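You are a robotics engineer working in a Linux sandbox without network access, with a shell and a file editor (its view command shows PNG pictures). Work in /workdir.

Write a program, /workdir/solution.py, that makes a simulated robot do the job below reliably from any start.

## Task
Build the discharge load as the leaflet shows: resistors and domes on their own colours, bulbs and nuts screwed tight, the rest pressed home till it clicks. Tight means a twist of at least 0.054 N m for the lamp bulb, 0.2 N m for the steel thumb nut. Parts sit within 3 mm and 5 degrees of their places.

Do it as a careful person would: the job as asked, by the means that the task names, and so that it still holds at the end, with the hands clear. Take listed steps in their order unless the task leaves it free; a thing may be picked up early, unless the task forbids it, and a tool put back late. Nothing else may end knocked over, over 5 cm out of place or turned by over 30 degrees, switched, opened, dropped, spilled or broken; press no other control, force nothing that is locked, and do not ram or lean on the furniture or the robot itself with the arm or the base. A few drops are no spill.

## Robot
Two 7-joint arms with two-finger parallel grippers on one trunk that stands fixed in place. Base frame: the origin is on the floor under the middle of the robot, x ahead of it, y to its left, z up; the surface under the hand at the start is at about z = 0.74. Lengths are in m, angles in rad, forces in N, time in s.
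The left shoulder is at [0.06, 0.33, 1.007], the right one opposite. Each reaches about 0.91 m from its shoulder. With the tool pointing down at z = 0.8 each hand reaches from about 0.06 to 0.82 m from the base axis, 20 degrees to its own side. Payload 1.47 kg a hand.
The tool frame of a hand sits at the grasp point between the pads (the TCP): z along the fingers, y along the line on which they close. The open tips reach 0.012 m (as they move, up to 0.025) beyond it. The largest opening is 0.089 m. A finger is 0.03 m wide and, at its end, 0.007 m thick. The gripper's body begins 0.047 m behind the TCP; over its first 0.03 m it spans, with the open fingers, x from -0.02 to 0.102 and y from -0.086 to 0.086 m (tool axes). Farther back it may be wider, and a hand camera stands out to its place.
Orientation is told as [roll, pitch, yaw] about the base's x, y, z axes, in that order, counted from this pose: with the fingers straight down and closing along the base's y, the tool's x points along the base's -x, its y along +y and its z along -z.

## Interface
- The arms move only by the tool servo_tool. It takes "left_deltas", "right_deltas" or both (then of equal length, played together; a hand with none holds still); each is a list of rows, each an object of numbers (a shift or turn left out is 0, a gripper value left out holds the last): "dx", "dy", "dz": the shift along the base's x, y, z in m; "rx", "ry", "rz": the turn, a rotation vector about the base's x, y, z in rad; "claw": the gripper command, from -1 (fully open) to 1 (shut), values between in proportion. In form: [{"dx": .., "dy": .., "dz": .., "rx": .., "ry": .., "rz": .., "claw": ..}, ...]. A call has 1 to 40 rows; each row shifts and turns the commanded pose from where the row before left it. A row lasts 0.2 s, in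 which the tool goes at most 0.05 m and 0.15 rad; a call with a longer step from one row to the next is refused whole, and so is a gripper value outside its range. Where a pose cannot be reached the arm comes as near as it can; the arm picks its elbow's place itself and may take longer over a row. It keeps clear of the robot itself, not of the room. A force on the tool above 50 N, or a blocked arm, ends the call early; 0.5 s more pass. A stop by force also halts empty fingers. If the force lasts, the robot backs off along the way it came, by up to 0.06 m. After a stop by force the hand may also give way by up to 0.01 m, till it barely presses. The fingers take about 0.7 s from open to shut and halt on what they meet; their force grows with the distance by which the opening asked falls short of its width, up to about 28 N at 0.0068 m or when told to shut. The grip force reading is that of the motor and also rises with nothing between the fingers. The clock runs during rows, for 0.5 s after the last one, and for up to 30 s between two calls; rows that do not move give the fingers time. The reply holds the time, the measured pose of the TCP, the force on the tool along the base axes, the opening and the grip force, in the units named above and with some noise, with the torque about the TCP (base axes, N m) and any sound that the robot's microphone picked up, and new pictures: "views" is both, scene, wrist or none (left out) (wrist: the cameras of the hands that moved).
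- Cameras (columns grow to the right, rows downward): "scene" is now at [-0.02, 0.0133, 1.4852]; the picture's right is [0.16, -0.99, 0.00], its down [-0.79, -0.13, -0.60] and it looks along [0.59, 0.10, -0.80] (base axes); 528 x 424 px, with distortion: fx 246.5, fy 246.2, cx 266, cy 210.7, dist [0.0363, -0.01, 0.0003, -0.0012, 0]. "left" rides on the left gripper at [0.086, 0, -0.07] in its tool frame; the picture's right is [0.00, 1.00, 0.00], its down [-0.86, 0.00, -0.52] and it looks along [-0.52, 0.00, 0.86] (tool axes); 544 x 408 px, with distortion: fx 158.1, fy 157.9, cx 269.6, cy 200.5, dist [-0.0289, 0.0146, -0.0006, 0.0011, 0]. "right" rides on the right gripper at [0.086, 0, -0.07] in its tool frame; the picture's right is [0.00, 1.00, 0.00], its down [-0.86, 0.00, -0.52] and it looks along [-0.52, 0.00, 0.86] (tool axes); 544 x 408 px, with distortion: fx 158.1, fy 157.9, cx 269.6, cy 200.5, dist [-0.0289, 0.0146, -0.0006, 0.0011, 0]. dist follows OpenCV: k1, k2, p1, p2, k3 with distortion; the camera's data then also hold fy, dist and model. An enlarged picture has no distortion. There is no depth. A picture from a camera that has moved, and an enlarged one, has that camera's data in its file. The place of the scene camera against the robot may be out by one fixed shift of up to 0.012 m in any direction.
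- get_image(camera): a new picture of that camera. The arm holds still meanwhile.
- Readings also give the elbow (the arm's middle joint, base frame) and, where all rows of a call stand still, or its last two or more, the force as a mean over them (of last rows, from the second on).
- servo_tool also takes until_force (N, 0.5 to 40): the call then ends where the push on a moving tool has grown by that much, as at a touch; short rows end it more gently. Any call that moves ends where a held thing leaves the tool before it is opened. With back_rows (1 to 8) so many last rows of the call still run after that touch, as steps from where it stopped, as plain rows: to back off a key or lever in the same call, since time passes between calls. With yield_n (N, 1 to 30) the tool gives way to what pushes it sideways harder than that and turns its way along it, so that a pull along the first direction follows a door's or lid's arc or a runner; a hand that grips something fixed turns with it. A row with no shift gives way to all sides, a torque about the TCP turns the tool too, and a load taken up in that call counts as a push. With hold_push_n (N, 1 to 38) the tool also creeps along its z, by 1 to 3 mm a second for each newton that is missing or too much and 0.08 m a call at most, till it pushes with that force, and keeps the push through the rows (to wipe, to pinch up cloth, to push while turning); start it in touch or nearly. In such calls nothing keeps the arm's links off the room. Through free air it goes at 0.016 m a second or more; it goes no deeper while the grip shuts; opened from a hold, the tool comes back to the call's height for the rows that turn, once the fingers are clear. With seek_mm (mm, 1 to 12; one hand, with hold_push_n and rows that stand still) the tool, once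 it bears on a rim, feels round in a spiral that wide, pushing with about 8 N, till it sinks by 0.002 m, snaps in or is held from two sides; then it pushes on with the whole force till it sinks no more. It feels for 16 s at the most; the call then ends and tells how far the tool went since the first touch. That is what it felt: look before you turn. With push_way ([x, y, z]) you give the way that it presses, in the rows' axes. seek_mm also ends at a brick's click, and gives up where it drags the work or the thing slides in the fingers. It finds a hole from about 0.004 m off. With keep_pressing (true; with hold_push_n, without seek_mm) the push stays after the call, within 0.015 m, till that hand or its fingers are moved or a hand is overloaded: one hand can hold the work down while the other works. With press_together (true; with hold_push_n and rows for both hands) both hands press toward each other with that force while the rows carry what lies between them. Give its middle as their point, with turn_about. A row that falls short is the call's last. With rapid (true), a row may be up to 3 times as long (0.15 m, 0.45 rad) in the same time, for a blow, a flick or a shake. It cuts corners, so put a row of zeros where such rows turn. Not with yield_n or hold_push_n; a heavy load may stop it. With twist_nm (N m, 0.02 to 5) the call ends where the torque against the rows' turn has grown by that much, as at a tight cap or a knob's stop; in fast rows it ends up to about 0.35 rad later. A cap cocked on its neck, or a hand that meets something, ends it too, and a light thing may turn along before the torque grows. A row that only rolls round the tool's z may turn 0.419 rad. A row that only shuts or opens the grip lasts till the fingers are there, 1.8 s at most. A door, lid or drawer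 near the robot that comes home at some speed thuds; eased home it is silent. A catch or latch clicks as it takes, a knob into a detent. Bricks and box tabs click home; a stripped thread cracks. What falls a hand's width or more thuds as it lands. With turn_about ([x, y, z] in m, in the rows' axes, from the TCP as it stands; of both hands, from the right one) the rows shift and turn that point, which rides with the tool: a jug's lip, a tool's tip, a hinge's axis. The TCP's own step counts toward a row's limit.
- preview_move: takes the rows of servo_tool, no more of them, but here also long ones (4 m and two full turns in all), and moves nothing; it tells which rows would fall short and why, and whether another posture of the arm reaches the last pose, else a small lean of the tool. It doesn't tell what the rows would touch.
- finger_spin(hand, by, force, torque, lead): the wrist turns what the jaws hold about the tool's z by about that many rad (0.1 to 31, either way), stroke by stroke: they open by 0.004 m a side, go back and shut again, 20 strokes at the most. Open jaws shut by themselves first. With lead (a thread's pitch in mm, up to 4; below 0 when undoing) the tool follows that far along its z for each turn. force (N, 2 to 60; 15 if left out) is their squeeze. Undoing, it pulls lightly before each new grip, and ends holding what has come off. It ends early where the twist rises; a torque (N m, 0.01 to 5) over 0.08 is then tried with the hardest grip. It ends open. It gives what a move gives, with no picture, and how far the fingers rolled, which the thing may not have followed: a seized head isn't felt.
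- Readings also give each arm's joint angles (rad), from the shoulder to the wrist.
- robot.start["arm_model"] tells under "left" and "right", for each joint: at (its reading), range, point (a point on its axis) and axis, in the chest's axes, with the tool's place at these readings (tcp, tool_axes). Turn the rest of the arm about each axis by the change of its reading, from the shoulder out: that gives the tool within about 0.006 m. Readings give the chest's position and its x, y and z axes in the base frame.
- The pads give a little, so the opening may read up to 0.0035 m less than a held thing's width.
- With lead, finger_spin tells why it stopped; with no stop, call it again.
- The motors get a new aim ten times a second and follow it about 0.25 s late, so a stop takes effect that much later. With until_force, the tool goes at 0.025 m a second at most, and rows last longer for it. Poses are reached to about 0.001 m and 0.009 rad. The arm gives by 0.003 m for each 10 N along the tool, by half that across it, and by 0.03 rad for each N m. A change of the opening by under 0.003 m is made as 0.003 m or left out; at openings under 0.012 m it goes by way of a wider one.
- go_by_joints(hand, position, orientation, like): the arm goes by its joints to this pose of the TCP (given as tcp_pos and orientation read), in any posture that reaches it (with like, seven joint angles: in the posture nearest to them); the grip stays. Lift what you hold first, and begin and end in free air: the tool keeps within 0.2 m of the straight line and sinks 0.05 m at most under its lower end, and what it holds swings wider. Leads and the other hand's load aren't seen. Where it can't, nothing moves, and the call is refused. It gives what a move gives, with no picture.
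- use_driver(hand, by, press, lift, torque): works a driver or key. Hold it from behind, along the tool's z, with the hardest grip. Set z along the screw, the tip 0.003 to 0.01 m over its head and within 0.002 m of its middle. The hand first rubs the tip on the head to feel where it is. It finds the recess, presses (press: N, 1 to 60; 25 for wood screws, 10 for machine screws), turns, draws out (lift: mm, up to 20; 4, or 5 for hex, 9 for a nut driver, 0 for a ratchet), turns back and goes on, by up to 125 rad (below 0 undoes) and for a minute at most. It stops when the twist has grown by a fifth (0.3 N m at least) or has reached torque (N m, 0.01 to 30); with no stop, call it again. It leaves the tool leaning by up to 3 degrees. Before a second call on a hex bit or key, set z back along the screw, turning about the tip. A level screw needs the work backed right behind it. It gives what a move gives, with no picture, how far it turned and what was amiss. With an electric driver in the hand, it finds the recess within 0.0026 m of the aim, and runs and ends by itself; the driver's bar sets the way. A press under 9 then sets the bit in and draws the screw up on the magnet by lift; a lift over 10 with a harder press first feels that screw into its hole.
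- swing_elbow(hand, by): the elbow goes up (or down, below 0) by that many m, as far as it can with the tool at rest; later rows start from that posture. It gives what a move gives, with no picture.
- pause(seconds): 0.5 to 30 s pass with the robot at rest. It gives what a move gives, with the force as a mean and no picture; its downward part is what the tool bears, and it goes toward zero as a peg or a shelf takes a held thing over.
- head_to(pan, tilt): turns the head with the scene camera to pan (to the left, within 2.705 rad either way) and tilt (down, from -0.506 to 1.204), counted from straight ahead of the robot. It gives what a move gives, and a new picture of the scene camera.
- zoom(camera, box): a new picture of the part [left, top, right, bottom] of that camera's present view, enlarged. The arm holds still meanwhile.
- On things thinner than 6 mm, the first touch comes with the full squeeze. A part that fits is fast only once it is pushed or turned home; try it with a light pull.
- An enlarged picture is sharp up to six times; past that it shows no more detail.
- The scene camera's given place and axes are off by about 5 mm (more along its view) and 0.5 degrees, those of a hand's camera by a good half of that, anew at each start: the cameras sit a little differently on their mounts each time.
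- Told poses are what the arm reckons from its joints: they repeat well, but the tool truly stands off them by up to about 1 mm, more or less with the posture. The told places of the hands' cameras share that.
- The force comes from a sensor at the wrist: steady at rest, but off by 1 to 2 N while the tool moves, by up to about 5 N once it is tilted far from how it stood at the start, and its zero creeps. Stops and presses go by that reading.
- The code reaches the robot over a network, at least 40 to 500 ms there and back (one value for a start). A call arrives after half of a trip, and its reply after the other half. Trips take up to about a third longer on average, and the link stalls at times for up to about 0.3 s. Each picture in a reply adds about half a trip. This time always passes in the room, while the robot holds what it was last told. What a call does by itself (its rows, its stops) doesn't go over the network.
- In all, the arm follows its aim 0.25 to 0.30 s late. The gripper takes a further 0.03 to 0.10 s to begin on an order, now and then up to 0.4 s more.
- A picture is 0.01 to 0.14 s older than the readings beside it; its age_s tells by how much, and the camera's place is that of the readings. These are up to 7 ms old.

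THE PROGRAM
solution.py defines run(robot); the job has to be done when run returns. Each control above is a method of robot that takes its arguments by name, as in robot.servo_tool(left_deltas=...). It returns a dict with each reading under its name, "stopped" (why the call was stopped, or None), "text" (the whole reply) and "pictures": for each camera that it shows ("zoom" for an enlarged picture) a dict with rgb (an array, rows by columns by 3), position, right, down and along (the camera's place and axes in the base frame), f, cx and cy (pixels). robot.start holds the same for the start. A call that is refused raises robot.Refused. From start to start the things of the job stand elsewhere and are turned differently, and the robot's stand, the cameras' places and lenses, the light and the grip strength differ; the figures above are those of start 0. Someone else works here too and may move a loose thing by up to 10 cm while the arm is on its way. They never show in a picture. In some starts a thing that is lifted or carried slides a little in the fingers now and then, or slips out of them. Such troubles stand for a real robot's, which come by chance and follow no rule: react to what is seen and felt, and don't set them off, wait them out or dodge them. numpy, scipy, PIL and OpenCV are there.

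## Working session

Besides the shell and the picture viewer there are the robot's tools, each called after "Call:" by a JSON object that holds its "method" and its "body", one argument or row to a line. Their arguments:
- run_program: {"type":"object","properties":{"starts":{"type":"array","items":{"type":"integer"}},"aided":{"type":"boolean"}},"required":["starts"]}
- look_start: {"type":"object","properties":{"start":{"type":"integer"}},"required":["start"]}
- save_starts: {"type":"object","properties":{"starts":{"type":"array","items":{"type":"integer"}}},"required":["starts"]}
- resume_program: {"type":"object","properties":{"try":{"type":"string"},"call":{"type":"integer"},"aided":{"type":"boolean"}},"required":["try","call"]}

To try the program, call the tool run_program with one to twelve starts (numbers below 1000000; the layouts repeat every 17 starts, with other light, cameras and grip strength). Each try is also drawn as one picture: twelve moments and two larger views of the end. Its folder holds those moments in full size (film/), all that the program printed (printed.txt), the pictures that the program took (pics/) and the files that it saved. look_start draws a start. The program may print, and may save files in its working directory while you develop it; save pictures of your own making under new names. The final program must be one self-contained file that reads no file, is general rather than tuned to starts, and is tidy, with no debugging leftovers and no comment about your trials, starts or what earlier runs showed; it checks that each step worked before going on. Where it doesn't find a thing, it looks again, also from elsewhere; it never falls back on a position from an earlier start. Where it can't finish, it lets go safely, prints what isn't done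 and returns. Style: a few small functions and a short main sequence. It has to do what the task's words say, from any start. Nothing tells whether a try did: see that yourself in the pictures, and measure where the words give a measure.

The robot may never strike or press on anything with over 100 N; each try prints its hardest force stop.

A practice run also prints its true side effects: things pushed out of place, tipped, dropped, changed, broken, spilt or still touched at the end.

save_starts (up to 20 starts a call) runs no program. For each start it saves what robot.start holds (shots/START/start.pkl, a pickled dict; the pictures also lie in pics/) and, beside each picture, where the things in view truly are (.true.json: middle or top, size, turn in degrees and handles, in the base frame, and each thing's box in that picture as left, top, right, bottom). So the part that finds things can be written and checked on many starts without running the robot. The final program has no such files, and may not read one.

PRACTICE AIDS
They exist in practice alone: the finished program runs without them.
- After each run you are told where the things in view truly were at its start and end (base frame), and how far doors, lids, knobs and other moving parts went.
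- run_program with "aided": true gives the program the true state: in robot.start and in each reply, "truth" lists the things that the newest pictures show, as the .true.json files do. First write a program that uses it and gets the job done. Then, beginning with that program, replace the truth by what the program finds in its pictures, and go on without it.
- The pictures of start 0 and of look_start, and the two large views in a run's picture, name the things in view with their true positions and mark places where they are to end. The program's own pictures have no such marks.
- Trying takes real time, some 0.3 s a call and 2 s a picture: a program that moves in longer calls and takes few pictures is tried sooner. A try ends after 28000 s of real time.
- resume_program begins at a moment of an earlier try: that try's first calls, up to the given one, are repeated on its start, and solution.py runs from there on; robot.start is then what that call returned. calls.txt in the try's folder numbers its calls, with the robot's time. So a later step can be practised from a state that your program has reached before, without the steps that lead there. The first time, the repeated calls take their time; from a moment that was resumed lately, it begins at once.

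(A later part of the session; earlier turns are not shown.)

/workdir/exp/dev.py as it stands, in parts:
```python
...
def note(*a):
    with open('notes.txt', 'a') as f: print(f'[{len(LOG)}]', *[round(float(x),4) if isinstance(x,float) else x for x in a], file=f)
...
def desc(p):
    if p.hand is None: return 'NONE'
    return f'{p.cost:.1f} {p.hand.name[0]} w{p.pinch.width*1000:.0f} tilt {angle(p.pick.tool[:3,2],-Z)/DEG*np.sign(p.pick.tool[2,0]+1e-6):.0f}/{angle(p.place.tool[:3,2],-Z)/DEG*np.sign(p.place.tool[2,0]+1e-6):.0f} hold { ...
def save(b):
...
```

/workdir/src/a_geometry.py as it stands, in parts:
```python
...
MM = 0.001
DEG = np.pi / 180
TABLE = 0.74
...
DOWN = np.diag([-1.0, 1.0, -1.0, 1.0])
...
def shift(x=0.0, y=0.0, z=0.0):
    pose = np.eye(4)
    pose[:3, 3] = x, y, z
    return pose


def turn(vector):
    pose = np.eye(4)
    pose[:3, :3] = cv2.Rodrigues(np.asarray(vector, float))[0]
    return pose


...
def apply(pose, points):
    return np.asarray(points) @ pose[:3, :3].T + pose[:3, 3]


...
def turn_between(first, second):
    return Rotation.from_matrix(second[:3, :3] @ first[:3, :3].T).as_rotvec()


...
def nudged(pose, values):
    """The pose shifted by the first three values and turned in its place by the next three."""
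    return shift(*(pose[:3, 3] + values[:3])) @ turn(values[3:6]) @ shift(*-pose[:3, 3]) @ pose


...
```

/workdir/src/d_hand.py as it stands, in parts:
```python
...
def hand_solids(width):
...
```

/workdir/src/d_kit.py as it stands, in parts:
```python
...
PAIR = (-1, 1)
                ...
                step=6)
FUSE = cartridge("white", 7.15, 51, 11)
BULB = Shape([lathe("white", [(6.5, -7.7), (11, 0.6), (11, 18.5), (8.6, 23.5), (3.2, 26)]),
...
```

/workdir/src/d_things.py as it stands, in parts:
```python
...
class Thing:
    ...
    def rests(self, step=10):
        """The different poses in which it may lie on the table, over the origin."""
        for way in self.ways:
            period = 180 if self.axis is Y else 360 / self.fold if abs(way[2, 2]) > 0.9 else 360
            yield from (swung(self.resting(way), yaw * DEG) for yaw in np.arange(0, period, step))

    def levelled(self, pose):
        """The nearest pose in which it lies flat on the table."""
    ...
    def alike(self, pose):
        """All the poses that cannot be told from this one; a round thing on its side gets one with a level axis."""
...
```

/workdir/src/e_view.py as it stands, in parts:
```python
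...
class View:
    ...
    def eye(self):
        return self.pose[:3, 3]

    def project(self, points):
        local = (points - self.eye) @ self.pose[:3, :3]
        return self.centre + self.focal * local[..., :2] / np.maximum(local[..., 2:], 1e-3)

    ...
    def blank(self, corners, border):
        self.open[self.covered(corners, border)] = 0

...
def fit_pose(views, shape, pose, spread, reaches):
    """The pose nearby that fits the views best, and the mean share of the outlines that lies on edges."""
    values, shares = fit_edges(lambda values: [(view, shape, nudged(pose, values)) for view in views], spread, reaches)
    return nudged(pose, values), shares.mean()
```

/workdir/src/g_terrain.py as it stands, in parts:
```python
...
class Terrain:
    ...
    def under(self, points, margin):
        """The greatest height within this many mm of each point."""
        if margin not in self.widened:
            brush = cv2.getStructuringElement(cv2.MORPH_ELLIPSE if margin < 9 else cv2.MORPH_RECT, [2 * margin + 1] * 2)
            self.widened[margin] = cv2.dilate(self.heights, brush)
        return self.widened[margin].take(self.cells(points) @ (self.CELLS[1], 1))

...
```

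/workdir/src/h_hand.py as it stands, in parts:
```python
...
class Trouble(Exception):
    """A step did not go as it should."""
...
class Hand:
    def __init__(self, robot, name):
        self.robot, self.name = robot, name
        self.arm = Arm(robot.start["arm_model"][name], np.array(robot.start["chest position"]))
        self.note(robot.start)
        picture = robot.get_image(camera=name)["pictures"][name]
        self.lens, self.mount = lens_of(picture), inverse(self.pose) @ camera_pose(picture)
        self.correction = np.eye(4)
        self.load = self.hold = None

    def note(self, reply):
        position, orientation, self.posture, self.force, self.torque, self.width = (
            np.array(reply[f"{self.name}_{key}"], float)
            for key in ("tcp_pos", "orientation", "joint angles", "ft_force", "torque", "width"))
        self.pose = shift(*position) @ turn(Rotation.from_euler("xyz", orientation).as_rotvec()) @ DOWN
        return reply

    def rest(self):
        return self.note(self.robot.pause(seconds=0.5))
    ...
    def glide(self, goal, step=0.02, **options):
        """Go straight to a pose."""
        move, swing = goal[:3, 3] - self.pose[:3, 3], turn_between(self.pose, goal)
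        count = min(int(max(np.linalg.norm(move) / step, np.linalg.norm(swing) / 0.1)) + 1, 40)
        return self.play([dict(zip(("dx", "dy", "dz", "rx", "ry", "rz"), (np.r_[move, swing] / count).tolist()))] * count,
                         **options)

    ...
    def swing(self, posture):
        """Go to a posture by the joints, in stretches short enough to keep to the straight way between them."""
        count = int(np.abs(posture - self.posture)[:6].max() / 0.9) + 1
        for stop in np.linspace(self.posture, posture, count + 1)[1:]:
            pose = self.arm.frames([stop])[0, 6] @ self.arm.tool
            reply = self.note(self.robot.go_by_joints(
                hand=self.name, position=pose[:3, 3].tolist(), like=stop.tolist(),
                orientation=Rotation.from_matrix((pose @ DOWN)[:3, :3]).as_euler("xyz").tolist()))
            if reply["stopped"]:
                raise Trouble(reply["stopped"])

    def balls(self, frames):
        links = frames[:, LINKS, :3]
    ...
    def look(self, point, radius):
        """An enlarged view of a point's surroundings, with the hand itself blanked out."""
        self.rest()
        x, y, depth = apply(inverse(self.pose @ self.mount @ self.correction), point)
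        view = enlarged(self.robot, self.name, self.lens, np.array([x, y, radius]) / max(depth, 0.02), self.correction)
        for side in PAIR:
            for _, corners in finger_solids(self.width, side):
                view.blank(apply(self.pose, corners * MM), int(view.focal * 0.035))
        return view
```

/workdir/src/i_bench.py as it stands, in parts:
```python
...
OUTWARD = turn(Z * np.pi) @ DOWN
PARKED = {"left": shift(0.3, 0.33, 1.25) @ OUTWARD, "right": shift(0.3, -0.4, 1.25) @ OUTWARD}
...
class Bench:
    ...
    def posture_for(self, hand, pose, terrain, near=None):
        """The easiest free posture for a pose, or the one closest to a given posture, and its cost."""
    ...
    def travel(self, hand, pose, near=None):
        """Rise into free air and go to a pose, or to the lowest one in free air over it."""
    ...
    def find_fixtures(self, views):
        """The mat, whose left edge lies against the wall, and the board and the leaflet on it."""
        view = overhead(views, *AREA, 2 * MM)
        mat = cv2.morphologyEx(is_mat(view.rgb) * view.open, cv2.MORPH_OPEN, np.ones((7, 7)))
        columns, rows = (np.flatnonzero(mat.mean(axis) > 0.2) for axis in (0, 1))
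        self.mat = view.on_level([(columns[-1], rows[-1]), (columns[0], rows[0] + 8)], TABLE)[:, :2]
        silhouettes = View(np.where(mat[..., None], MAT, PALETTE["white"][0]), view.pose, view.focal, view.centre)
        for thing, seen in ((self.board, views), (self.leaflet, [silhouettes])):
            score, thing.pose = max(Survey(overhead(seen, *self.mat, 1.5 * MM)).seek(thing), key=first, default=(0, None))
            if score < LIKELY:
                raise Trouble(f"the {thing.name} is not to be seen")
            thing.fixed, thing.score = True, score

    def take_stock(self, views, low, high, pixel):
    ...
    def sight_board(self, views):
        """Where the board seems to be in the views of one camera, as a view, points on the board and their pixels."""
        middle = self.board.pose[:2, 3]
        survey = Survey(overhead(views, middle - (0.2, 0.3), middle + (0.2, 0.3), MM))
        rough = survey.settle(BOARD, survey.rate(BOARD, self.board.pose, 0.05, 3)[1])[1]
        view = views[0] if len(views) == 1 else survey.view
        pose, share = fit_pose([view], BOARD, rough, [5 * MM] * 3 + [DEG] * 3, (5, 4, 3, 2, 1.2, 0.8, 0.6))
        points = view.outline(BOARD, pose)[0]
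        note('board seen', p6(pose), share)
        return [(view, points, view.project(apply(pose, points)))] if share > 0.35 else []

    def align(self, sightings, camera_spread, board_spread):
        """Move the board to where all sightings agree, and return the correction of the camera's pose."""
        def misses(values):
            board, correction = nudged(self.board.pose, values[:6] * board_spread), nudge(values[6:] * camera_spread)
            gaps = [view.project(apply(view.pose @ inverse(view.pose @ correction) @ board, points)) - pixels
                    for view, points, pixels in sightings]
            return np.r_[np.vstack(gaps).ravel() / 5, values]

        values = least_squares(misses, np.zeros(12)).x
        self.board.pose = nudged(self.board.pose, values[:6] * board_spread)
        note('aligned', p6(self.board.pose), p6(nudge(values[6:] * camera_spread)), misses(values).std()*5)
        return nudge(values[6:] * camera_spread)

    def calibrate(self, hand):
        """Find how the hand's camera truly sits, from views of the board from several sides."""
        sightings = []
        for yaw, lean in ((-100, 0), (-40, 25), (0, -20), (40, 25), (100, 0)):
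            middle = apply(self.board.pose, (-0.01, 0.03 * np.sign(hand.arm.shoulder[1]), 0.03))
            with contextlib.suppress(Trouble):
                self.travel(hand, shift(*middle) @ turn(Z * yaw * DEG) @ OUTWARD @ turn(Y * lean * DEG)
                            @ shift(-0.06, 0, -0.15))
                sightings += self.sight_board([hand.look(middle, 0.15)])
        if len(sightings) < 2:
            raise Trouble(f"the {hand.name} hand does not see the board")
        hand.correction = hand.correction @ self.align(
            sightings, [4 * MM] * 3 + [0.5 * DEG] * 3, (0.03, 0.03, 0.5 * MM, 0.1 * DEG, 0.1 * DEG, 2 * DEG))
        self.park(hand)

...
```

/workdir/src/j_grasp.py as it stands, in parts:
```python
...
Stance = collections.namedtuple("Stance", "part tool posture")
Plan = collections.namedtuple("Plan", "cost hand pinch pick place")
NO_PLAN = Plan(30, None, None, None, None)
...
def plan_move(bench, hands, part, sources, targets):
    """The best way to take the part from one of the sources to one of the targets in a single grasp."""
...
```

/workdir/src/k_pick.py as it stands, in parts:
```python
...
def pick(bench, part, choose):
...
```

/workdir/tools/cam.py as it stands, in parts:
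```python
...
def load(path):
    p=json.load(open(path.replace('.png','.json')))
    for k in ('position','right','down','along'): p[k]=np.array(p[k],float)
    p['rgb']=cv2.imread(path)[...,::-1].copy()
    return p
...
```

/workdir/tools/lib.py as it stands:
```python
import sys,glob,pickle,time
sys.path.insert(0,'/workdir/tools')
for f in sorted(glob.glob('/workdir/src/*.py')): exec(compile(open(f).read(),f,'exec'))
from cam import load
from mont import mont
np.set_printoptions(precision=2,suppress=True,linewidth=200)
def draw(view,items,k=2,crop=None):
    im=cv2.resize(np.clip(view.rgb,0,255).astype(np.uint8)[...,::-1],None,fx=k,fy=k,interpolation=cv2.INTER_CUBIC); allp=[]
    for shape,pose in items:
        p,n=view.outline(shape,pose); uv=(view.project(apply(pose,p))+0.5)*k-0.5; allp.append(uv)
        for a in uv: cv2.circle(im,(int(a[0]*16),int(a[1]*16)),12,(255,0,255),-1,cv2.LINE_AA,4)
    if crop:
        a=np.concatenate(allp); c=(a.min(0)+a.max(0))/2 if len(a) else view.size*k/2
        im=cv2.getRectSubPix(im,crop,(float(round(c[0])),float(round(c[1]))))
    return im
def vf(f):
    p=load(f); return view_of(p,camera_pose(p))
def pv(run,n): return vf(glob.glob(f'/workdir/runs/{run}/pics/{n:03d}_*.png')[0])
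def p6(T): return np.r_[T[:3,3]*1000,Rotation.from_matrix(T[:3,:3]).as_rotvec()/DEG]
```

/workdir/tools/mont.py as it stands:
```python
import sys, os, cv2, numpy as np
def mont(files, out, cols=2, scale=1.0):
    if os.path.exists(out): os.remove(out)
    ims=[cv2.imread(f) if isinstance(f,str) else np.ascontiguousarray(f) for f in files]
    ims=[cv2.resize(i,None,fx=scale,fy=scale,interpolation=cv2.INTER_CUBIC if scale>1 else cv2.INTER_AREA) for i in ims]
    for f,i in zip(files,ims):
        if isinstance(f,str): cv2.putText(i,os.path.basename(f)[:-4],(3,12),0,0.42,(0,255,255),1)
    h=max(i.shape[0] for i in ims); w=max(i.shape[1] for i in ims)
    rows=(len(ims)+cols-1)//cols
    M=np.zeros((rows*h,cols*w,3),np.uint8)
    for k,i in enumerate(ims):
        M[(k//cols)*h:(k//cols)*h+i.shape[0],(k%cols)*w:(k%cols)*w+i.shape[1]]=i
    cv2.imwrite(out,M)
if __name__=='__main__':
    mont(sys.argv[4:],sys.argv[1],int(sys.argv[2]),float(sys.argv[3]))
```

```bash
cd /workdir; cut -c1-420 runs/008_start17/notes.txt | grep -v -E "^(left|right)_|^chest|^head|^time_s|joints allow" | head -120; ls runs/008_start17 | tr '\n' ' '
```

```text
[17] board seen [604.9 137.8 739.8  -0.    0.1  -0.2] 0.6133
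[20] board seen [602.8 139.8 739.3   0.   -0.   -0.1] 0.6521
[24] board seen [601.7 140.3 740.5  -0.1  -0.3  -0.1] 0.6536
[27] board seen [599.7 138.6 739.6   0.    0.2  -0.2] 0.6437
[30] board seen [599.7 135.9 739.7   0.1   0.1  -0.2] 0.6304
[30] aligned [602.1 137.3 739.4   0.2  -0.1  -0.4] [ 3.  -1.  -0.1  0.  -0.2  0.2] 9.9434
[36] board seen [602.7 135.6 737.3  -0.5  -0.   -0. ] 0.6793
[40] board seen [603.5 136.4 737.8   0.   -0.3  -0.1] 0.692
[44] board seen [603.2 135.6 737.8   0.3  -0.1   0.1] 0.6547
[44] aligned [602.8 136.3 740.8   0.1   0.   -0.3] [ 0.3 -0.5 -3.7 -0.4 -0.3  0.3] 1.6777
[46] board seen [591.9 143.9 746.7   0.3   0.3   0.1] 0.5907
[46] aligned [602.8 136.3 740.8   0.1   0.   -0.3] [ 0.2 -6.9  7.7  0.2  0.2  0.4] 0.1095
[54] board [602.8 136.3 740.8   0.1   0.   -0.3]
[54] leaflet [840.4 103.3 790.    0.   -0.    1.6]
[54] large rack [ 569.9 -183.3  740.    -0.2   -0.3   -4.2]
[54] small rack [575.6 428.  740.    1.1  -0.6  -0.1]
[54] green resistor [478.1 230.3 749.   -0.3  -0.1   8.7]
[54] brown resistor [432.  378.7 749.    0.1   0.2 112.5]
[54] blue resistor [442.5 455.5 749.    0.    0.   80. ]
[54] bulb [412.7 -37.5 751.  -75.1  65.3  75.1]
[54] bulb [ 901.3 -185.2  751.   -18.8   88.6   18.8]
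[54] fuse [467.5  32.7 747.2   0.    0.  100. ]
[54] fuse [495.  -56.6 747.2   0.    0.  128. ]
[54] relay [204.  446.6 753.8  89.9  -0.8  -0.7]
[54] link plug [ 429.2 -134.6  746.2   12.2   88.4  -11.4]
[54] link plug [334.2  -3.9 746.2  92.1  51.1 -92.1]
[54] red dome [ 716.9 -190.7  758.4  -68.    69.8   68.4]
[54] green dome [ 455.3 -310.2  758.4  -70.8   68.3   70.8]
[54] fuse cover [ 752.  -303.2  756.2    0.     0.    60. ]
[54] fan bridge [719.6 391.2 761.5   0.6  -0.7  16.9]
[54] thumb nut [ 628.4 -359.8  746.5    0.     0.     6. ]
[54] thumb nut [756.3 -60.5 746.5   0.    0.    0. ]
[54] fan [551.5 614.5 752.5   0.    0.   50. ]
[54] fan guard [694.4 558.9 748.    0.    0.   -6. ]
[54] stand None
[54] plan green resistor 0.8 l w18 tilt 0/-0 hold [ 0.  0. 19.]
[61] crossing [0.4681 0.2237 0.749 ] 0.0
[61] plan green resistor 0.8 l w18 tilt 0/-0 hold [ 0. -0. 19.]
[66] crossing [0.4688 0.2245 0.7476] 0.0004
[66] refined green resistor [468.4 224.4 748.1  -1.   -0.1   8.9] [0.68 0.64 0.64 0.64 0.38 0.33 0.34 0.65 0.65 0.55]
[66] plan green resistor 1.1 l w18 tilt 1/-0 hold [ 0. -0. 19.]
[69] at grasp [ 0.5  0.2 -0.1  0.2  0.2 -0.2] [ 0.295  0.223 -0.044  2.438  0.059  0.469 -1.213] [ 0.2061  0.2369  0.0399  2.4344  0.0154  0.4637 -1.1843]
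[71] width 0.018 0.0178
[76] inhand [-0.3  0.4 -0.3  0.1 -0.6  0.3] [0.7312] board [-1.   1.3 -1.4 -0.1 -0.2 -0.1] 0.5994
[79] inhand [-0.1  0.  -0.4  0.1  0.1  0.1] [0.7737] board [-0.9  1.5 -1.4 -0.1 -0.2 -0.1] 0.6001
[81] entry [-0.3  0.8 18.4 -0.3 -0.4 -0. ] [-0.1 -0.1 -0.6] 0.018 |  {'left_mean force': [-0.11, -0.11, -0.61], 'right_mean force': [-0.22, 0.06, -0.61]}
[82] stopped: servo_tool stopped in row 9 (left hand): the force on the tool changed by as much as was asked; the commanded pose now lies on the row's line, as far along as the tool got
[82] touch [ 0.2 -0.1  6.4  0.1  0.1 -0.2] [ 0.4 -0.1 -0.7] 0.018 |  {'stopped in row 9 (left hand)': "the force on the tool changed by as much as was asked; the commanded pose now lies on the row's line, as far along as the tool got"}
[83] stopped: servo_tool stopped in row 10 (left hand): it sank and bears again, or is held from two sides; the commanded pose is now the measured one
[83] seek [-0.1  0.1 -0.2 -0.3  0.3 -0.1] [-3.4  0.4  2.9] 0.018 |  {'left_mean force': [-3.19, -0.32, 8.54], 'right_mean force': [-0.35, 0.11, -0.65], 'the left tool went since the first touch': [0.0, 0.0006, -0.0061], 'heard': 'snap', 'stopped in row 10 (left hand)': 'it sank and bears again, or is held from two sides; the commanded pose is now the measured one'}
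[83] time_s: 153.0
the left tool went since the first touch: [0.0, 0.0006, -0.0061]
heard: snap
stopped in row 10 (left hand): it sank and bears again, or is held from two sides; the commanded pose is now the measured one
[85] inhand [ 0.1 -0.1  0.1  0.  -0.   0.1] [0.761] board [-1.   1.3 -1.4 -0.2 -0.1 -0.1] 0.6168
[86] after [ 0.1  0.  -0.2 -0.3  0.4 -0.3] [-3.2  0.5  2. ] 0.018 |  {'left_mean force': [-3.11, 0.46, 2.01], 'right_mean force': [-0.28, 0.18, -0.34]}
[90] plan bulb 3.6 l w22 tilt 53/-37 hold [-2. -0. 26.]
[98] crossing [ 0.4053 -0.0422  0.751 ] 0.0
[98] plan bulb 3.4 l w22 tilt 51/-37 hold [-2.  0. 26.]
[103] crossing [ 0.405  -0.0415  0.7528] 0.0002
[103] refined bulb [404.9 -41.7 752.1 -71.4  68.2  71.5] [0.75 0.72]
[103] plan bulb 3.4 l w22 tilt 53/-37 hold [-2. -0. 26.]
[106] at grasp [ 0.2  0.1  0.1 -0.2  0.2  0. ] [ 0.099  0.754  0.208  2.265 -1.367 -0.752  0.127] [ 0.155   0.7719  0.149   2.2634 -1.3338 -0.7883  0.1057]
[108] width 0.0219 0.022
[114] inhand [-0.4 -0.8  0.2  0.1  1.9 -0.1] [0.6479] board [-0.5  1.1 -1.2  0.1 -0.2 -0. ] 0.6512
[117] inhand [ 0.1 -0.1  0.1 -0.1 -0.3  0.1] [0.6372] board [-0.7  1.3 -1.3  0.1 -0.2 -0. ] 0.6034
[119] entry [-0.3  0.  22.1 -0.3  0.   0.1] [-1.6 -0.8 -0.9] 0.0219 |  {'left_mean force': [-1.63, -0.7, -0.96], 'right_mean force': [-0.16, -0.09, -0.55]}
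[120] stopped: servo_tool stopped in row 8 (left hand): the force on the tool changed by as much as was asked; the commanded pose now lies on the row's line, as far along as the tool got
[120] touch [ 0.5  0.3 11.4  0.3 -0.1  0.2] [-2.1  0.3 -1.6] 0.0219 |  {'stopped in row 8 (left hand)': "the force on the tool changed by as much as was asked; the commanded pose now lies on the row's line, as far along as the tool got"}
[121] seek [ 0.  -1.2  6.5 -8.8  2.2 -4.1] [ 0.5 -2.2 26. ] 0.0219 |  {'left_mean force': [-1.38, -1.05, 10.18], 'right_mean force': [-0.14, 0.01, -0.56], 'the left tool went since the first touch': [0.0013, 0.0006, -0.0063]}
[121] time_s: 239.3
the left tool went since the first touch: [0.0013, 0.0006, -0.0063]
[123] inhand [-0.  -0.  -1.3  0.5  4.  -0.4] [0.4883] board [-0.5  1.2 -1.2  0.  -0.1  0.1] 0.5896
[124] after [-0.  -0.   7.4 -4.8  1.7 -4.2] [-0.3 -1.7 26.3] 0.0219 |  {'left_mean force': [-0.25, -1.65, 26.23], 'right_mean force': [0.08, 0.09, -0.36]}
[128] plan fuse 2.9 l w51 tilt 0/0 hold [-8.  0. 21.]
[136] crossing [0.4591 0.029  0.7472] 0.0
[136] plan fuse 2.9 l w51 tilt 0/0 hold [-8.  0. 21.]
[141] crossing [0.459  0.0288 0.7482] 0.0002
[141] refined fuse [460.   29.3 746.9  -0.   -0.1 100. ] [0.46 0.41 0.42 0.43 0.42 0.4  0.42 0.41 0.42 0.42]
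[141] plan fuse 2.9 l w51 tilt 0/0 hold [-8.  0. 21.]
[144] at grasp [ 0.4 -0.1 -0.3  0.3  0.1 -0.1] [ 0.552  0.433  0.105  2.103 -0.084  0.604 -0.679] [ 0.4524  0.4457  0.1912  2.1225 -0.1511  0.5846 -0.6443]
[146] width 0.0507 0.051
[151] inhand [-0.9  0.8  1.1  0.3  0.5 -0.1] [0.4751] board [ 0.   1.1 -1.2  0.1 -0.1 -0.1] 0.6755
[154] inhand [-1.   0.   0.7 -0.   0.6 -0. ] [0.4709] board [-0.3  1.1 -1.4 -0.  -0.1 -0.1] 0.6951
[156] entry [ 0.7  0.4 15.6  0.4  0.  -0.2] [ 0.   0.2 -0.3] 0.0507 |  {'left_mean force': [-0.03, 0.15, -0.32], 'right_mean force': [-0.42, 0.49, -0.54]}
[157] stopped: servo_tool stopped in row 8 (left hand): the force on the tool changed by as much as was asked; the commanded pose now lies on the row's line, as far along as the tool got
[157] touch [-1.2 -0.6  4.6 -0.1  0.1 -0.1] [ 0.6 -0.9 -1.4] 0.0513 |  {'stopped in row 8 (left hand)': "the force on the tool changed by as much as was asked; the commanded pose now lies on the row's line, as far along as the tool got"}
[158] stopped: servo_tool stopped in row 10 (left hand): it sank and bears again, or is held from two sides; the commanded pose is now the measured one
[158] seek [-1.3 -1.4 -0.4 -0.  -0.2 -0.1] [-0.9 -0.3  0.3] 0.0513 |  {'left_mean force': [-1.62, -0.16, 8.0], 'right_mean force': [-0.4, 0.35, -0.44], 'the left tool went since the first touch': [-0.0002, -0.0007, -0.0042], 'heard': 'snap', 'stopped in row 10 (left hand)': 'it sank and bears again, or is held from two sides; the commanded pose is now the measured one'}
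[158] time_s: 324.8
the left tool went since the first touch: [-0.0002, -0.0007, -0.0042]
heard: snap
stopped in row 10 (left hand): it sank and bears again, or is held from two sides; the commanded pose is now the measured one
[160] inhand [-0.8  0.   0.5 -0.1 -0.4 -0.2] [0.439] board [-0.2  1.2 -1.3 -0.  -0.1 -0.1] 0.6814
[161] after [-2.1 -1.4 -0.9 -0.1  0.2  0.1] [-0.3  0.3  0.1] 0.0513 |  {'left_mean force': [-0.45, 0.22, 0.25], 'right_mean force': [-0.23, 0.11, -0.6]}
[165] plan link plug 4.9 l w32 tilt -22/67 hold [-11.  -0.  31.]
[171] crossing [ 0.4236 -0.1374  0.7462] 0.0
[171] plan link plug 4.9 l w32 tilt -22/67 hold [-11.   0.  31.]
[176] crossing [ 0.4243 -0.1372  0.7473] 0.0001
[176] refined link plug [ 422.8 -137.4  745.     9.7   85.4  -12.4] [0.67 0.66 0.68 0.64 0.68 0.36 0.64 0.64 0.68 0.43]
[176] plan link plug 4.3 l w32 tilt -33/52 hold [-2. -0. 34.]
[179] at grasp [ -8.7  -1.2 -11.7  -0.2   0.5   0.1] [ 0.815  1.4   -0.344  0.339  0.618  1.927  0.476] [0.74   1.3359 0.1059 0.5302 0.2029 1.7701 0.5257]
[179] Traceback (most recent call last):
  File "solution.py", line 1262, in run
    try: main(Logged(robot))
         ~~~~^^^^^^^^^^^^^^^
  File "solution.py", line 1289, in main
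    plan = pick(b, part, choose); hand = plan.hand
  File "solution.py", line 1209, in pick
    raise Trouble("the fingers met something on the way down")
<run_path>.Trouble: the fingers met something on the way down

[179] real time 268.3147 in calls 204.908
calls.txt film film.png log.pkl notes.txt pics printed.txt solution.py state0054.pkl state0080.pkl state0090.pkl state0118.pkl state0128.pkl state0155.pkl state0165.pkl v0066.jpg v0076.jpg v0079.jpg v0085.jpg v0090.jpg v0103.jpg v0114.jpg v0117.jpg v0123.jpg v0128.jpg v0141.jpg v0151.jpg v0154.jpg v0160.jpg v0165.jpg v0176.jpg 
```

```bash
cd /workdir; cat > tools/track.py <<'E'
exec(open('/workdir/tools/lib.py').read())
s,L=pickle.load(open(f'/workdir/runs/{sys.argv[1]}/log.pkl','rb')); lo,hi=int(sys.argv[2]),int(sys.argv[3])
cmd={}; h='left'
def pose(p,o): return shift(*p)@turn(Rotation.from_euler('xyz',o).as_rotvec())@DOWN
for i,(n,kw,r,t) in enumerate(L,1):
    if not r or n=='zoom' or 'left_tcp_pos' not in r: continue
    mv=np.zeros(3)
    if n=='go_by_joints': h=kw['hand']; cmd[h]=pose(kw['position'],kw['orientation'])
    if n=='servo_tool':
        h='left' if 'left_deltas' in kw else 'right'
        for row in kw[h+'_deltas']:
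            d=np.array([row.get(k,0) for k in ('dx','dy','dz','rx','ry','rz')],float); mv+=d[:3]
            if h in cmd: cmd[h]=nudged(cmd[h],d)
    m=pose(r[h+'_tcp_pos'],r[h+'_orientation'])
    if h not in cmd or r.get('stopped') or 'hold_push_n' in kw or n=='finger_spin': cmd[h]=m
    if lo<=i<=hi: print(i,n[:5],h[0],f"{r['time_s']:.1f}",(mv*1000).round(),'err',((m-cmd[h])[:3,3]*1000).round(1),(turn_between(cmd[h],m)/DEG).round(1),np.round(r[h+'_joint angles'],2),r[h+'_ft_force'],(r.get('stopped') or '')[:20],f'{t:.1f}s')
E
python tools/track.py 008_start17 128 179; python - <<'E'
import pickle
s,L=pickle.load(open('/workdir/runs/008_start17/log.pkl','rb'))
print(L[-1][2]['text'][-700:])
E
python tools/mont.py tmp/a.png 4 0.9 runs/008_start17/v0{079,117,123,128,154,165,090,160}.jpg
```

```text
129 servo l 258.8 [0. 0. 0.] err [ -8.5   2.9 -20.3] [1.7 1.2 1.1] [-0.04  0.79  0.19  1.36  0.68  1.3   1.08] [-1.8, -0.8, -1.2]  3.6s
130 servo l 260.3 [ 0.  0. 22.] err [ -8.6   2.6 -20.1] [1.8 1.1 1.2] [-0.04  0.76  0.19  1.34  0.68  1.33  1.1 ] [-1.9, -0.8, -0.9]  0.7s
131 go_by l 262.5 [0. 0. 0.] err [ 0.  -0.3 -0.3] [-0.2 -0.1  0.2] [0.08 0.4  0.32 1.83 0.34 1.06 0.18] [-0.7, -0.4, -0.2]  0.9s
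132 go_by l 264.8 [0. 0. 0.] err [-0.8  0.2 -0.4] [ 0.2 -0.2 -0.3] [ 0.16  0.04  0.48  2.3  -0.04  0.8  -0.73] [-0.3, 0.0, -0.1]  0.9s
133 pause l 266.2 [0. 0. 0.] err [ 0.   0.3 -0.3] [ 0.2 -0.1 -0. ] [ 0.16  0.05  0.48  2.3  -0.04  0.8  -0.73] [-0.1, 0.0, -0.2]  0.6s
135 pause l 268.8 [0. 0. 0.] err [ 0.   0.3 -0.3] [ 0.2 -0.1 -0. ] [ 0.16  0.05  0.48  2.3  -0.04  0.8  -0.73] [0.1, 0.0, -0.2]  0.9s
137 go_by l 277.6 [0. 0. 0.] err [-0.  -0.1  0. ] [0.2 0.  0.2] [ 0.54  0.35  0.12  2.09 -0.07  0.71 -0.72] [-0.1, -0.1, -0.1]  3.2s
138 pause l 279.0 [0. 0. 0.] err [-0.  -0.2  0.1] [0.2 0.  0.2] [ 0.54  0.35  0.12  2.09 -0.07  0.71 -0.72] [0.0, 0.0, -0.1]  0.7s
140 pause l 281.6 [0. 0. 0.] err [-0.  -0.2  0.1] [0.2 0.  0.2] [ 0.54  0.35  0.12  2.09 -0.07  0.71 -0.72] [-0.1, -0.1, -0.2]  0.8s
142 servo l 289.8 [0. 0. 0.] err [-0.   1.3  0.2] [0.2 0.  0.2] [ 0.54  0.35  0.12  2.09 -0.06  0.71 -0.72] [0.0, -0.2, -0.1]  2.8s
143 servo l 291.8 [  1.  -1. -22.] err [-0.1  0.8 -0.1] [ 0.1  0.2 -0.2] [ 0.55  0.4   0.11  2.09 -0.07  0.66 -0.7 ] [-0.1, 0.0, 0.0]  0.8s
144 servo l 293.6 [  0.   1. -18.] err [0.1 0.4 0.2] [ 0.1 -0.1 -0.1] [ 0.55  0.43  0.1   2.1  -0.08  0.6  -0.68] [-0.1, 0.0, -0.2]  0.7s
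145 servo l 295.7 [0. 0. 0.] err [-0.   0.4  0.5] [-0.  -0.1 -0.1] [ 0.55  0.43  0.1   2.1  -0.08  0.6  -0.68] [0.0, 0.1, 0.0]  1.2s
146 servo l 298.3 [ 0.  0. 35.] err [-0.  -0.  -0.6] [ 0.1 -0.1 -0.1] [ 0.54  0.36  0.12  2.1  -0.07  0.69 -0.69] [0.0, 0.0, -0.3]  1.7s
147 go_by l 299.6 [0. 0. 0.] err [ 0.3  0.  -0.3] [0.2 0.1 0.1] [ 0.52  0.3   0.12  2.06 -0.04  0.69 -0.66] [-0.6, -0.4, -0.7]  0.8s
148 go_by l 301.7 [0. 0. 0.] err [-0.4 -0.1 -0.6] [ 0.2 -0.2 -0.2] [0.49 0.41 0.01 1.79 0.02 0.84 0.07] [-0.5, -0.1, -0.5]  1.3s
149 go_by l 303.3 [0. 0. 0.] err [-0.2 -0.3 -0.3] [-0.1 -0.2 -0.2] [ 0.47  0.52 -0.02  1.68  0.01  0.93  0.44] [0.0, 0.3, -0.5]  1.1s
150 pause l 304.7 [0. 0. 0.] err [-0.3 -0.1 -0.4] [-0.1 -0.1 -0.3] [ 0.46  0.52 -0.02  1.69  0.01  0.93  0.43] [-0.3, 0.1, -0.3]  0.8s
152 servo l 307.2 [  2.   2. -28.] err [-0.   0.1 -0.5] [-0.2  0.   0.1] [ 0.46  0.57 -0.02  1.69  0.02  0.88  0.43] [0.1, 0.1, -0.3]  1.2s
153 pause l 308.6 [0. 0. 0.] err [-0.1  0.1 -0.3] [-0.2  0.   0.1] [ 0.46  0.57 -0.02  1.69  0.02  0.88  0.43] [0.1, 0.1, -0.2]  0.8s
155 servo l 310.6 [ 1. -0.  0.] err [ 0.8  0.2 -0.6] [ 0.1  0.1 -0.1] [ 0.46  0.58 -0.02  1.67  0.01  0.9   0.43] [-0.1, 0.0, -0.4]  1.0s
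156 pause l 312.0 [0. 0. 0.] err [ 0.6  0.3 -0.7] [ 0.1  0.1 -0.1] [ 0.46  0.58 -0.02  1.67  0.01  0.9   0.43] [0.0, 0.2, -0.3]  1.0s
157 servo l 314.4 [ -1.  -0. -16.] err [0. 0. 0.] [0. 0. 0.] [ 0.46  0.6  -0.01  1.69  0.02  0.87  0.42] [0.6, -0.9, -1.4] stopped in row 8 (le 1.5s
158 servo l 324.8 [0. 0. 0.] err [0. 0. 0.] [0. 0. 0.] [ 0.46  0.6  -0.01  1.69  0.01  0.86  0.43] [-0.9, -0.3, 0.3] stopped in row 10 (l 7.6s
159 pause l 326.3 [0. 0. 0.] err [0.  0.  0.1] [0. 0. 0.] [ 0.46  0.6  -0.01  1.69  0.01  0.86  0.43] [-0.6, 0.2, 0.2]  1.0s
161 pause l 328.5 [0. 0. 0.] err [0.  0.  0.1] [0. 0. 0.] [ 0.46  0.6  -0.01  1.69  0.01  0.86  0.43] [-0.3, 0.3, 0.1]  1.3s
162 servo l 329.9 [0. 0. 0.] err [-0.1  0.1  0. ] [0. 0. 0.] [ 0.46  0.6  -0.01  1.69  0.01  0.86  0.43] [-0.2, 0.3, 0.0]  1.0s
163 servo l 332.0 [ 0.  0. 43.] err [ 0.1  0.3 -0.4] [0. 0. 0.] [ 0.46  0.54 -0.01  1.66  0.01  0.95  0.43] [-0.1, 0.3, -0.2]  0.8s
164 pause l 333.4 [0. 0. 0.] err [ 0.2  0.2 -0.5] [0. 0. 0.] [ 0.46  0.54 -0.01  1.66  0.01  0.95  0.43] [-0.1, 0.2, -0.2]  0.5s
166 servo l 337.1 [0. 0. 0.] err [ 0.2  0.2 -0.4] [0. 0. 0.] [ 0.46  0.54 -0.01  1.66  0.01  0.95  0.43] [-0.1, 0.2, -0.2]  1.3s
167 go_by l 338.9 [0. 0. 0.] err [-0.3 -0.4  0.2] [-0.2  0.1  0. ] [ 0.49  0.63  0.43  1.48 -0.04  1.39  0.64] [0.7, 0.5, 0.6]  0.9s
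168 pause l 340.3 [0. 0. 0.] err [ 0.2  0.  -0.2] [-0.1 -0.1  0. ] [ 0.49  0.63  0.43  1.48 -0.04  1.39  0.64] [1.0, 0.6, 0.5]  0.6s
170 pause l 342.9 [0. 0. 0.] err [ 0.2  0.  -0.2] [-0.1 -0.1  0. ] [ 0.49  0.63  0.43  1.48 -0.04  1.39  0.64] [1.0, 0.6, 0.6]  0.8s
172 go_by l 346.1 [0. 0. 0.] err [-0.3 -0.  -0.8] [ 0.1  0.3 -0. ] [0.7  0.98 0.22 1.02 0.02 1.48 0.59] [0.9, 0.6, 0.5]  1.2s
173 pause l 347.5 [0. 0. 0.] err [-0.3  0.1 -0.3] [-0.   0.2  0.1] [0.7  0.97 0.22 1.02 0.02 1.48 0.59] [1.0, 0.7, 0.7]  0.7s
175 pause l 350.1 [0. 0. 0.] err [-0.3  0.1 -0.4] [-0.   0.2  0.1] [0.7  0.97 0.22 1.02 0.02 1.48 0.59] [1.0, 0.6, 0.7]  0.9s
177 servo l 353.6 [0. 0. 0.] err [-0.3  0.1 -0.4] [-0.   0.2  0.1] [0.7  0.97 0.22 1.02 0.02 1.48 0.59] [1.0, 0.5, 0.6]  1.2s
178 servo l 356.5 [ -2.   1. -19.] err [-0.2  1.2  0.5] [-0.3 -0.3  0.1] [ 0.83  1.37 -0.36  0.38  0.62  1.92  0.47] [1.7, 0.9, 1.1]  1.3s
179 servo l 357.9 [ -0.  -1. -20.] err [-0.6  2.9 14.9] [-0.6 -0.7  0.2] [ 0.82  1.4  -0.34  0.34  0.62  1.93  0.48] [1.0, 0.5, 1.2]  0.6s
0.344, 0.339, 0.618, 1.927, 0.476]
left_elbow: [0.277, 0.1259, 1.0081]
left hand out of reach, approached as far as the arm can: row 2 (row 2: the arm is stretched; short by 0.005 m and 0.0 rad)
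right_tcp_pos: [0.3002, -0.3987, 1.2502]
right_orientation: [0.002, -0.002, 3.14]
right_ft_force: [-0.3, 0.6, -0.9]
right_torque: [-0.09, -0.05, 0.01]
right_width: 0.0888
right_grip_force: 0.0
right_joint angles: [-0.201, -0.541, -0.038, 1.686, -0.024, 1.998, -0.243]
right_elbow: [-0.0442, -0.3109, 1.285]
left joints allow a turn about the tool's z of: [3.665, -2.443]
chest position: [-0.0001, -0.0001, 1.007]
chest axes: [[1.0, 0.0, 0.0], [0.0, 1.0, 0.0], [0.0, 0.0, 1.0]]
head pan, tilt: [0.0, 0.901]
```

View /workdir/tmp/a.png

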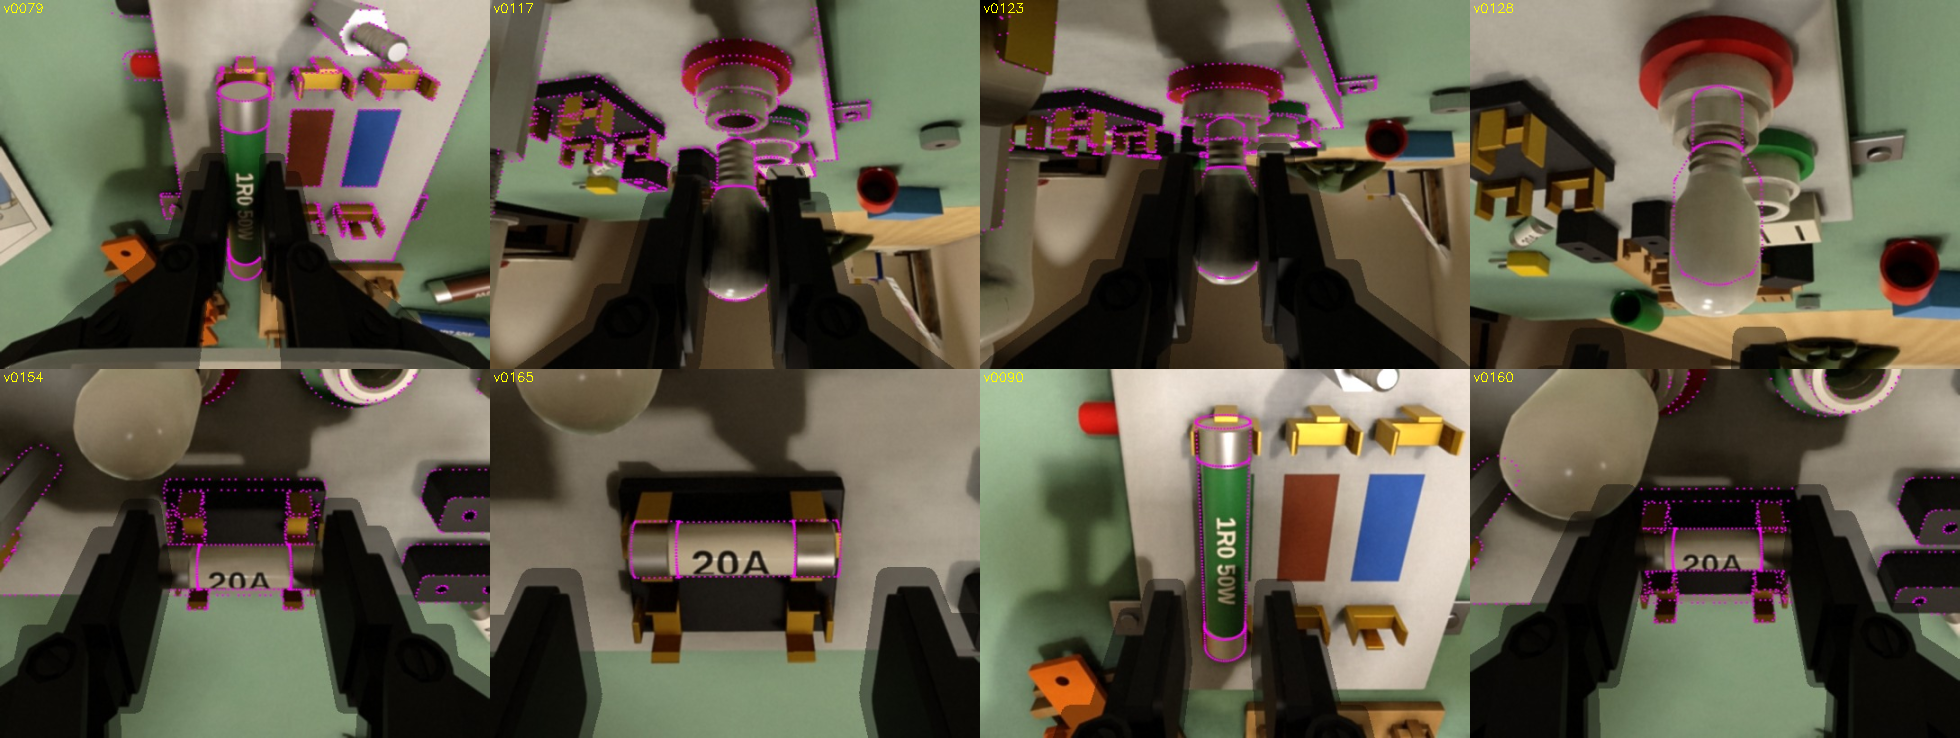

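```bash
cd /workdir; cat > tools/ed.py <<'E'
def ed(name,*pairs):
    import glob
    f=glob.glob(f'/workdir/src/*{name}*.py')[0] if '/' not in name else name; s=open(f).read()
    for a,b in zip(pairs[::2],pairs[1::2]):
        if isinstance(a,tuple):
            i=s.index(a[0]); j=s.index(a[1],i) if a[1] else len(s); s=s[:i]+b+s[j:]
        else:
            assert s.count(a)==1,(s.count(a),a); s=s.replace(a,b)
    open(f,'w').write(s)
E
cat > tmp/e.py <<'E'
import sys; sys.path.insert(0,'/workdir/tools')
from ed import ed
ed('kit','7.15, 51, 11','7.15, 51, 9.5')
ed('h_hand','''        self.note(robot.start)
''','''        self.aim = np.eye(4)
        self.note(robot.start)
''','''        return reply

    def rest''','''        if np.linalg.norm((self.aim - self.pose) * (0.1, 0.1, 0.1, 1)) > 3 * MM:
            self.aim = self.pose
        return reply

    def rest''',
'''goal[:3, 3] - self.pose[:3, 3], turn_between(self.pose, goal)
''','''goal[:3, 3] - self.aim[:3, 3], turn_between(self.aim, goal)
        self.aim = goal
''','''            if reply["stopped"]:
                raise Trouble(reply["stopped"])
''','''            if reply["stopped"]:
                raise Trouble(reply["stopped"])
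            self.aim = pose
''',('        for side in PAIR:','        return view'),'''        for _, corners in hand_solids(self.width)[:9]:
            view.blank(apply(self.pose, corners * MM), 1 + int(view.focal * 0.012))
''')
ed('bench','[(columns[-1], rows[-1]), (columns[0], rows[0] + 8)]','[(columns[-1], rows[-1] - 10), (columns[0], rows[0] + 8)]',
'''        view = views[0] if len(views) == 1 else survey.view
        pose, share = fit_pose([view],''','''        view = views[0] if len(views) == 1 else survey.view
        pose, share = fit_pose([view],''','[(view, points, view.project(apply(pose, points)))]','[(views[0], points, views[0].project(apply(pose, points)))]',
'''        values = least_squares(misses, np.zeros(12)).x
''','''        values = least_squares(misses, np.zeros(12)).x; res=misses(values).std()*5
''','misses(values).std()*5)','res)',
'''            thing.fixed, thing.score = True, score
''','''            thing.pose, thing.fixed, thing.score = thing.levelled(thing.pose), True, score
''',
('        for yaw, lean in','        if len(sightings) < 2'),'''        middle = apply(self.board.pose, (-0.01, 0.07 * np.sign(hand.arm.shoulder[1]), 0.03))
        outward = np.arctan2(*(middle - hand.arm.shoulder)[1::-1])
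        for yaw, lean in ((-120, -10), (-55, 20), (0, -10), (55, 20), (120, -10)):
            with contextlib.suppress(Trouble):
                self.travel(hand, shift(*middle) @ turn(Z * outward) @ turn(-Y * 0.2) @ turn(Z * yaw * DEG) @ OUTWARD
                            @ turn(Y * lean * DEG) @ shift(-0.06, 0, -0.13))
                sightings += self.sight_board([hand.look(middle, 0.15)])
''')
E
python tmp/e.py
cat >> src/j_grasp.py <<'E'


def free_spot(bench, part):
    """The place nearest to the robot's middle with plenty of room for the part and for the fingers around it."""
    spots = np.array([(x, y) for x in np.arange(0.3, 0.6, 0.01) for y in np.arange(-0.4, 0.36, 0.01)])
    terrain = bench.terrain(without=part)
    cramped = sum(terrain.under(spots, int(part.shape.radius / MM) + margin) > TABLE + MM for margin in (15, 30, 50))
    return spots[np.argmin(np.linalg.norm(spots - (0.39, 0), axis=1) + 0.15 * cramped)]


def choose_plan(bench, part, hands):
    """Straight to the part's seat if a good grasp allows that, else by way of a free spot on the table."""
    here, seat = part.alike(part.pose), part.alike(bench.board.pose @ part.seat)
    plan = plan_move(bench, hands, part, here, seat)
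    if plan.cost > 5:
        spot = shift(*free_spot(bench, part))
        stages = [pose for rest in part.rests(30) for pose in part.alike(part.levelled(spot @ rest))]
        onward = plan_move(bench, bench.hands, part, stages, seat)
        if plan.cost > onward.cost + 1.5:
            fetch = plan_move(bench, hands, part, here, part.alike(onward.pick.part))
            if fetch.cost > 6:
                fetch = min(fetch, plan_move(bench, hands, part, here, stages), key=first)
            plan = min(plan, fetch._replace(cost=fetch.cost + 1.5, to_seat=False), key=first)
    note('plan', part.name, desc(plan))
    if plan.hand is None:
        raise Trouble("no grasp reaches it")
    return plan
E
python - <<'E'
import sys; sys.path.insert(0,'/workdir/tools')
from ed import ed
ed('grasp','"cost hand pinch pick place")','"cost hand pinch pick place to_seat", defaults=[True])')
ed('/workdir/exp/dev.py',"return f'{p.cost:.1f}","return ('' if p.to_seat else 'STAGE ')+f'{p.cost:.1f}")
ed('/workdir/tools/lib.py',"from cam import load","exec(open('/workdir/exp/dev.py').read())\nnote=lambda *a: None\nfrom cam import load")
E
cat > tools/fake.py <<'E'
exec(open('/workdir/tools/lib.py').read())
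import json
class R:
    def __init__(s,i): s.start=pickle.load(open(f'/workdir/shots/{i}/start.pkl','rb'))
    def get_image(s,camera): return s.start
def truth(i): return json.load(open(f'/workdir/shots/{i%17}/pics/000_scene.true.json'))['things']
def match(th,tr):
    w=th.name.split(); c=[np.array(t['centre']) for t in tr if t['name'].endswith(w[-1]) and w[0] in t['name']]
    return min(c,key=lambda c:np.linalg.norm(c[:2]-th.pose[:2,3])) if c and th.pose is not None else None
def bench(i):
    b=Bench(R(i)); b.mat,poses=pickle.load(open(f'/workdir/tmp/lay{i}.pkl','rb')); tr=truth(i)
    for t,p in zip(b.things,poses): t.pose=p
    P=[(t.pose[:2,3],match(t,tr)[:2]) for t in b.parts if match(t,tr) is not None and 'bridge' not in t.name]
    A=np.linalg.lstsq(np.array([[*a,1] for a,_ in P]),np.array([c for _,c in P]),rcond=None)[0]
    for t in b.things:
        if t.pose is None: continue
        t.pose=t.levelled(t.pose); m=match(t,tr)
        t.pose[:2,3]=np.r_[t.pose[:2,3],1]@A
        if m is not None and np.linalg.norm(m[:2]-t.pose[:2,3])<0.04: t.pose[:3,3]=m
    b.mat[1,1]=(np.r_[0.55,b.mat[1,1],1]@A)[1]
    for h in b.hands: h.pose=PARKED[h.name]
    for h in b.hands*2: h.posture=b.posture_for(h,h.pose,b.terrain())[1]
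    return b
E
cat > tmp/pl.py <<'E'
exec(open('/workdir/tools/fake.py').read())
for i in map(int,sys.argv[1:]):
    b=bench(i); out=[]; t0=time.time()
    for part in b.parts:
        t=time.time(); seat=b.board.pose@part.seat
        try: p=choose_plan(b,part,b.hands)
        except Trouble: p=NO_PLAN
        if p.cost>5 or not p.to_seat or time.time()-t>20: print(i,part.name,part.pose[:3,3],desc(p),f'{time.time()-t:.0f}s',*([p.pick.posture.round(1)] if p.hand else []),flush=True)
        part.pose=seat
    print(i,'total',round(time.time()-t0))
E
export OMP_NUM_THREADS=1; (timeout 500 python tmp/pl.py 0 1 2 & timeout 500 python tmp/pl.py 3 4 5; wait) 2>&1 | sort -n -s
```

```text
0 bulb [ 0.89 -0.18  0.75] STAGE 4.8 r w22 tilt 37/37 hold [-16.   0.  15.] 14s [ 0.1  1.4  0.1  0.7  0.1  0.4 -0.3]
0 total 68
1 bulb [ 0.78 -0.23  0.75] STAGE 3.4 r w22 tilt -15/-15 hold [13.  0. 18.] 17s [ 0.3  1.  -0.2  1.2  0.5  0.8  2.4]
1 bulb [ 0.52 -0.36  0.76] NONE 32s
1 link plug [ 0.49 -0.07  0.75] 5.0 r w32 tilt 38/-53 hold [-2.  0. 31.] 15s [-0.   1.   0.6  1.4 -0.1  1.5 -2.5]
1 green dome [ 0.85 -0.25  0.76] STAGE 6.4 r w36 tilt -27/68 hold [ 8.  0. 17.] 15s [ 0.2  1.2 -0.   0.9 -0.4  0.6 -1.8]
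1 total 137
2 bulb [ 0.9  -0.31  0.75] NONE 18s
2 link plug [ 0.62 -0.27  0.75] NONE 18s
2 total 78
3 green resistor [0.55 0.21 0.75] NONE 41s
3 bulb [ 0.7  -0.07  0.75] STAGE 2.6 r w22 tilt 0/0 hold [ 2. -0. 17.] 24s [ 0.4  1.   0.1  1.1 -0.1  1.1  0.5]
3 bulb [ 0.73 -0.12  0.75] STAGE 2.5 r w22 tilt 0/0 hold [-6.  0. 17.] 14s [ 0.3  1.1  0.   0.9 -0.   1.1  0.6]
3 link plug [ 0.45 -0.47  0.75] 5.1 r w32 tilt 45/-45 hold [-2.  0. 33.] 14s [-0.3  0.6 -0.1  2.9 -0.1 -1.1  0. ]
3 green dome [ 0.77 -0.33  0.76] STAGE 1.9 r w36 tilt 0/0 hold [ 4.  0. 12.] 3s [ 0.   1.1 -0.   0.9  0.   1.1 -0.1]
3 total 143
4 bulb [ 0.66 -0.17  0.75] NONE 36s
4 link plug [ 0.36 -0.32  0.75] 5.2 l w32 tilt -23/68 hold [-11.   0.  31.] 13s [ 1.1  1.   0.2  1.3 -0.7  0.8 -1.7]
4 link plug [ 0.73 -0.    0.75] STAGE 2.8 r w32 tilt 7/7 hold [-8.  0. 24.] 12s [ 0.4  1.3  0.   0.5  0.1  1.2 -0.6]
4 total 101
5 bulb [ 0.79 -0.28  0.75] STAGE 2.7 r w22 tilt 7/7 hold [-13.   0.  18.] 19s [ 0.   1.2  0.   0.8  0.1  1.1 -0.9]
5 link plug [ 0.6  -0.12  0.75] STAGE 4.7 r w32 tilt -8/-8 hold [-8.  0. 27.] 17s [ 0.5  0.6 -0.2  1.9  0.3  0.6  2.3]
5 total 91
```

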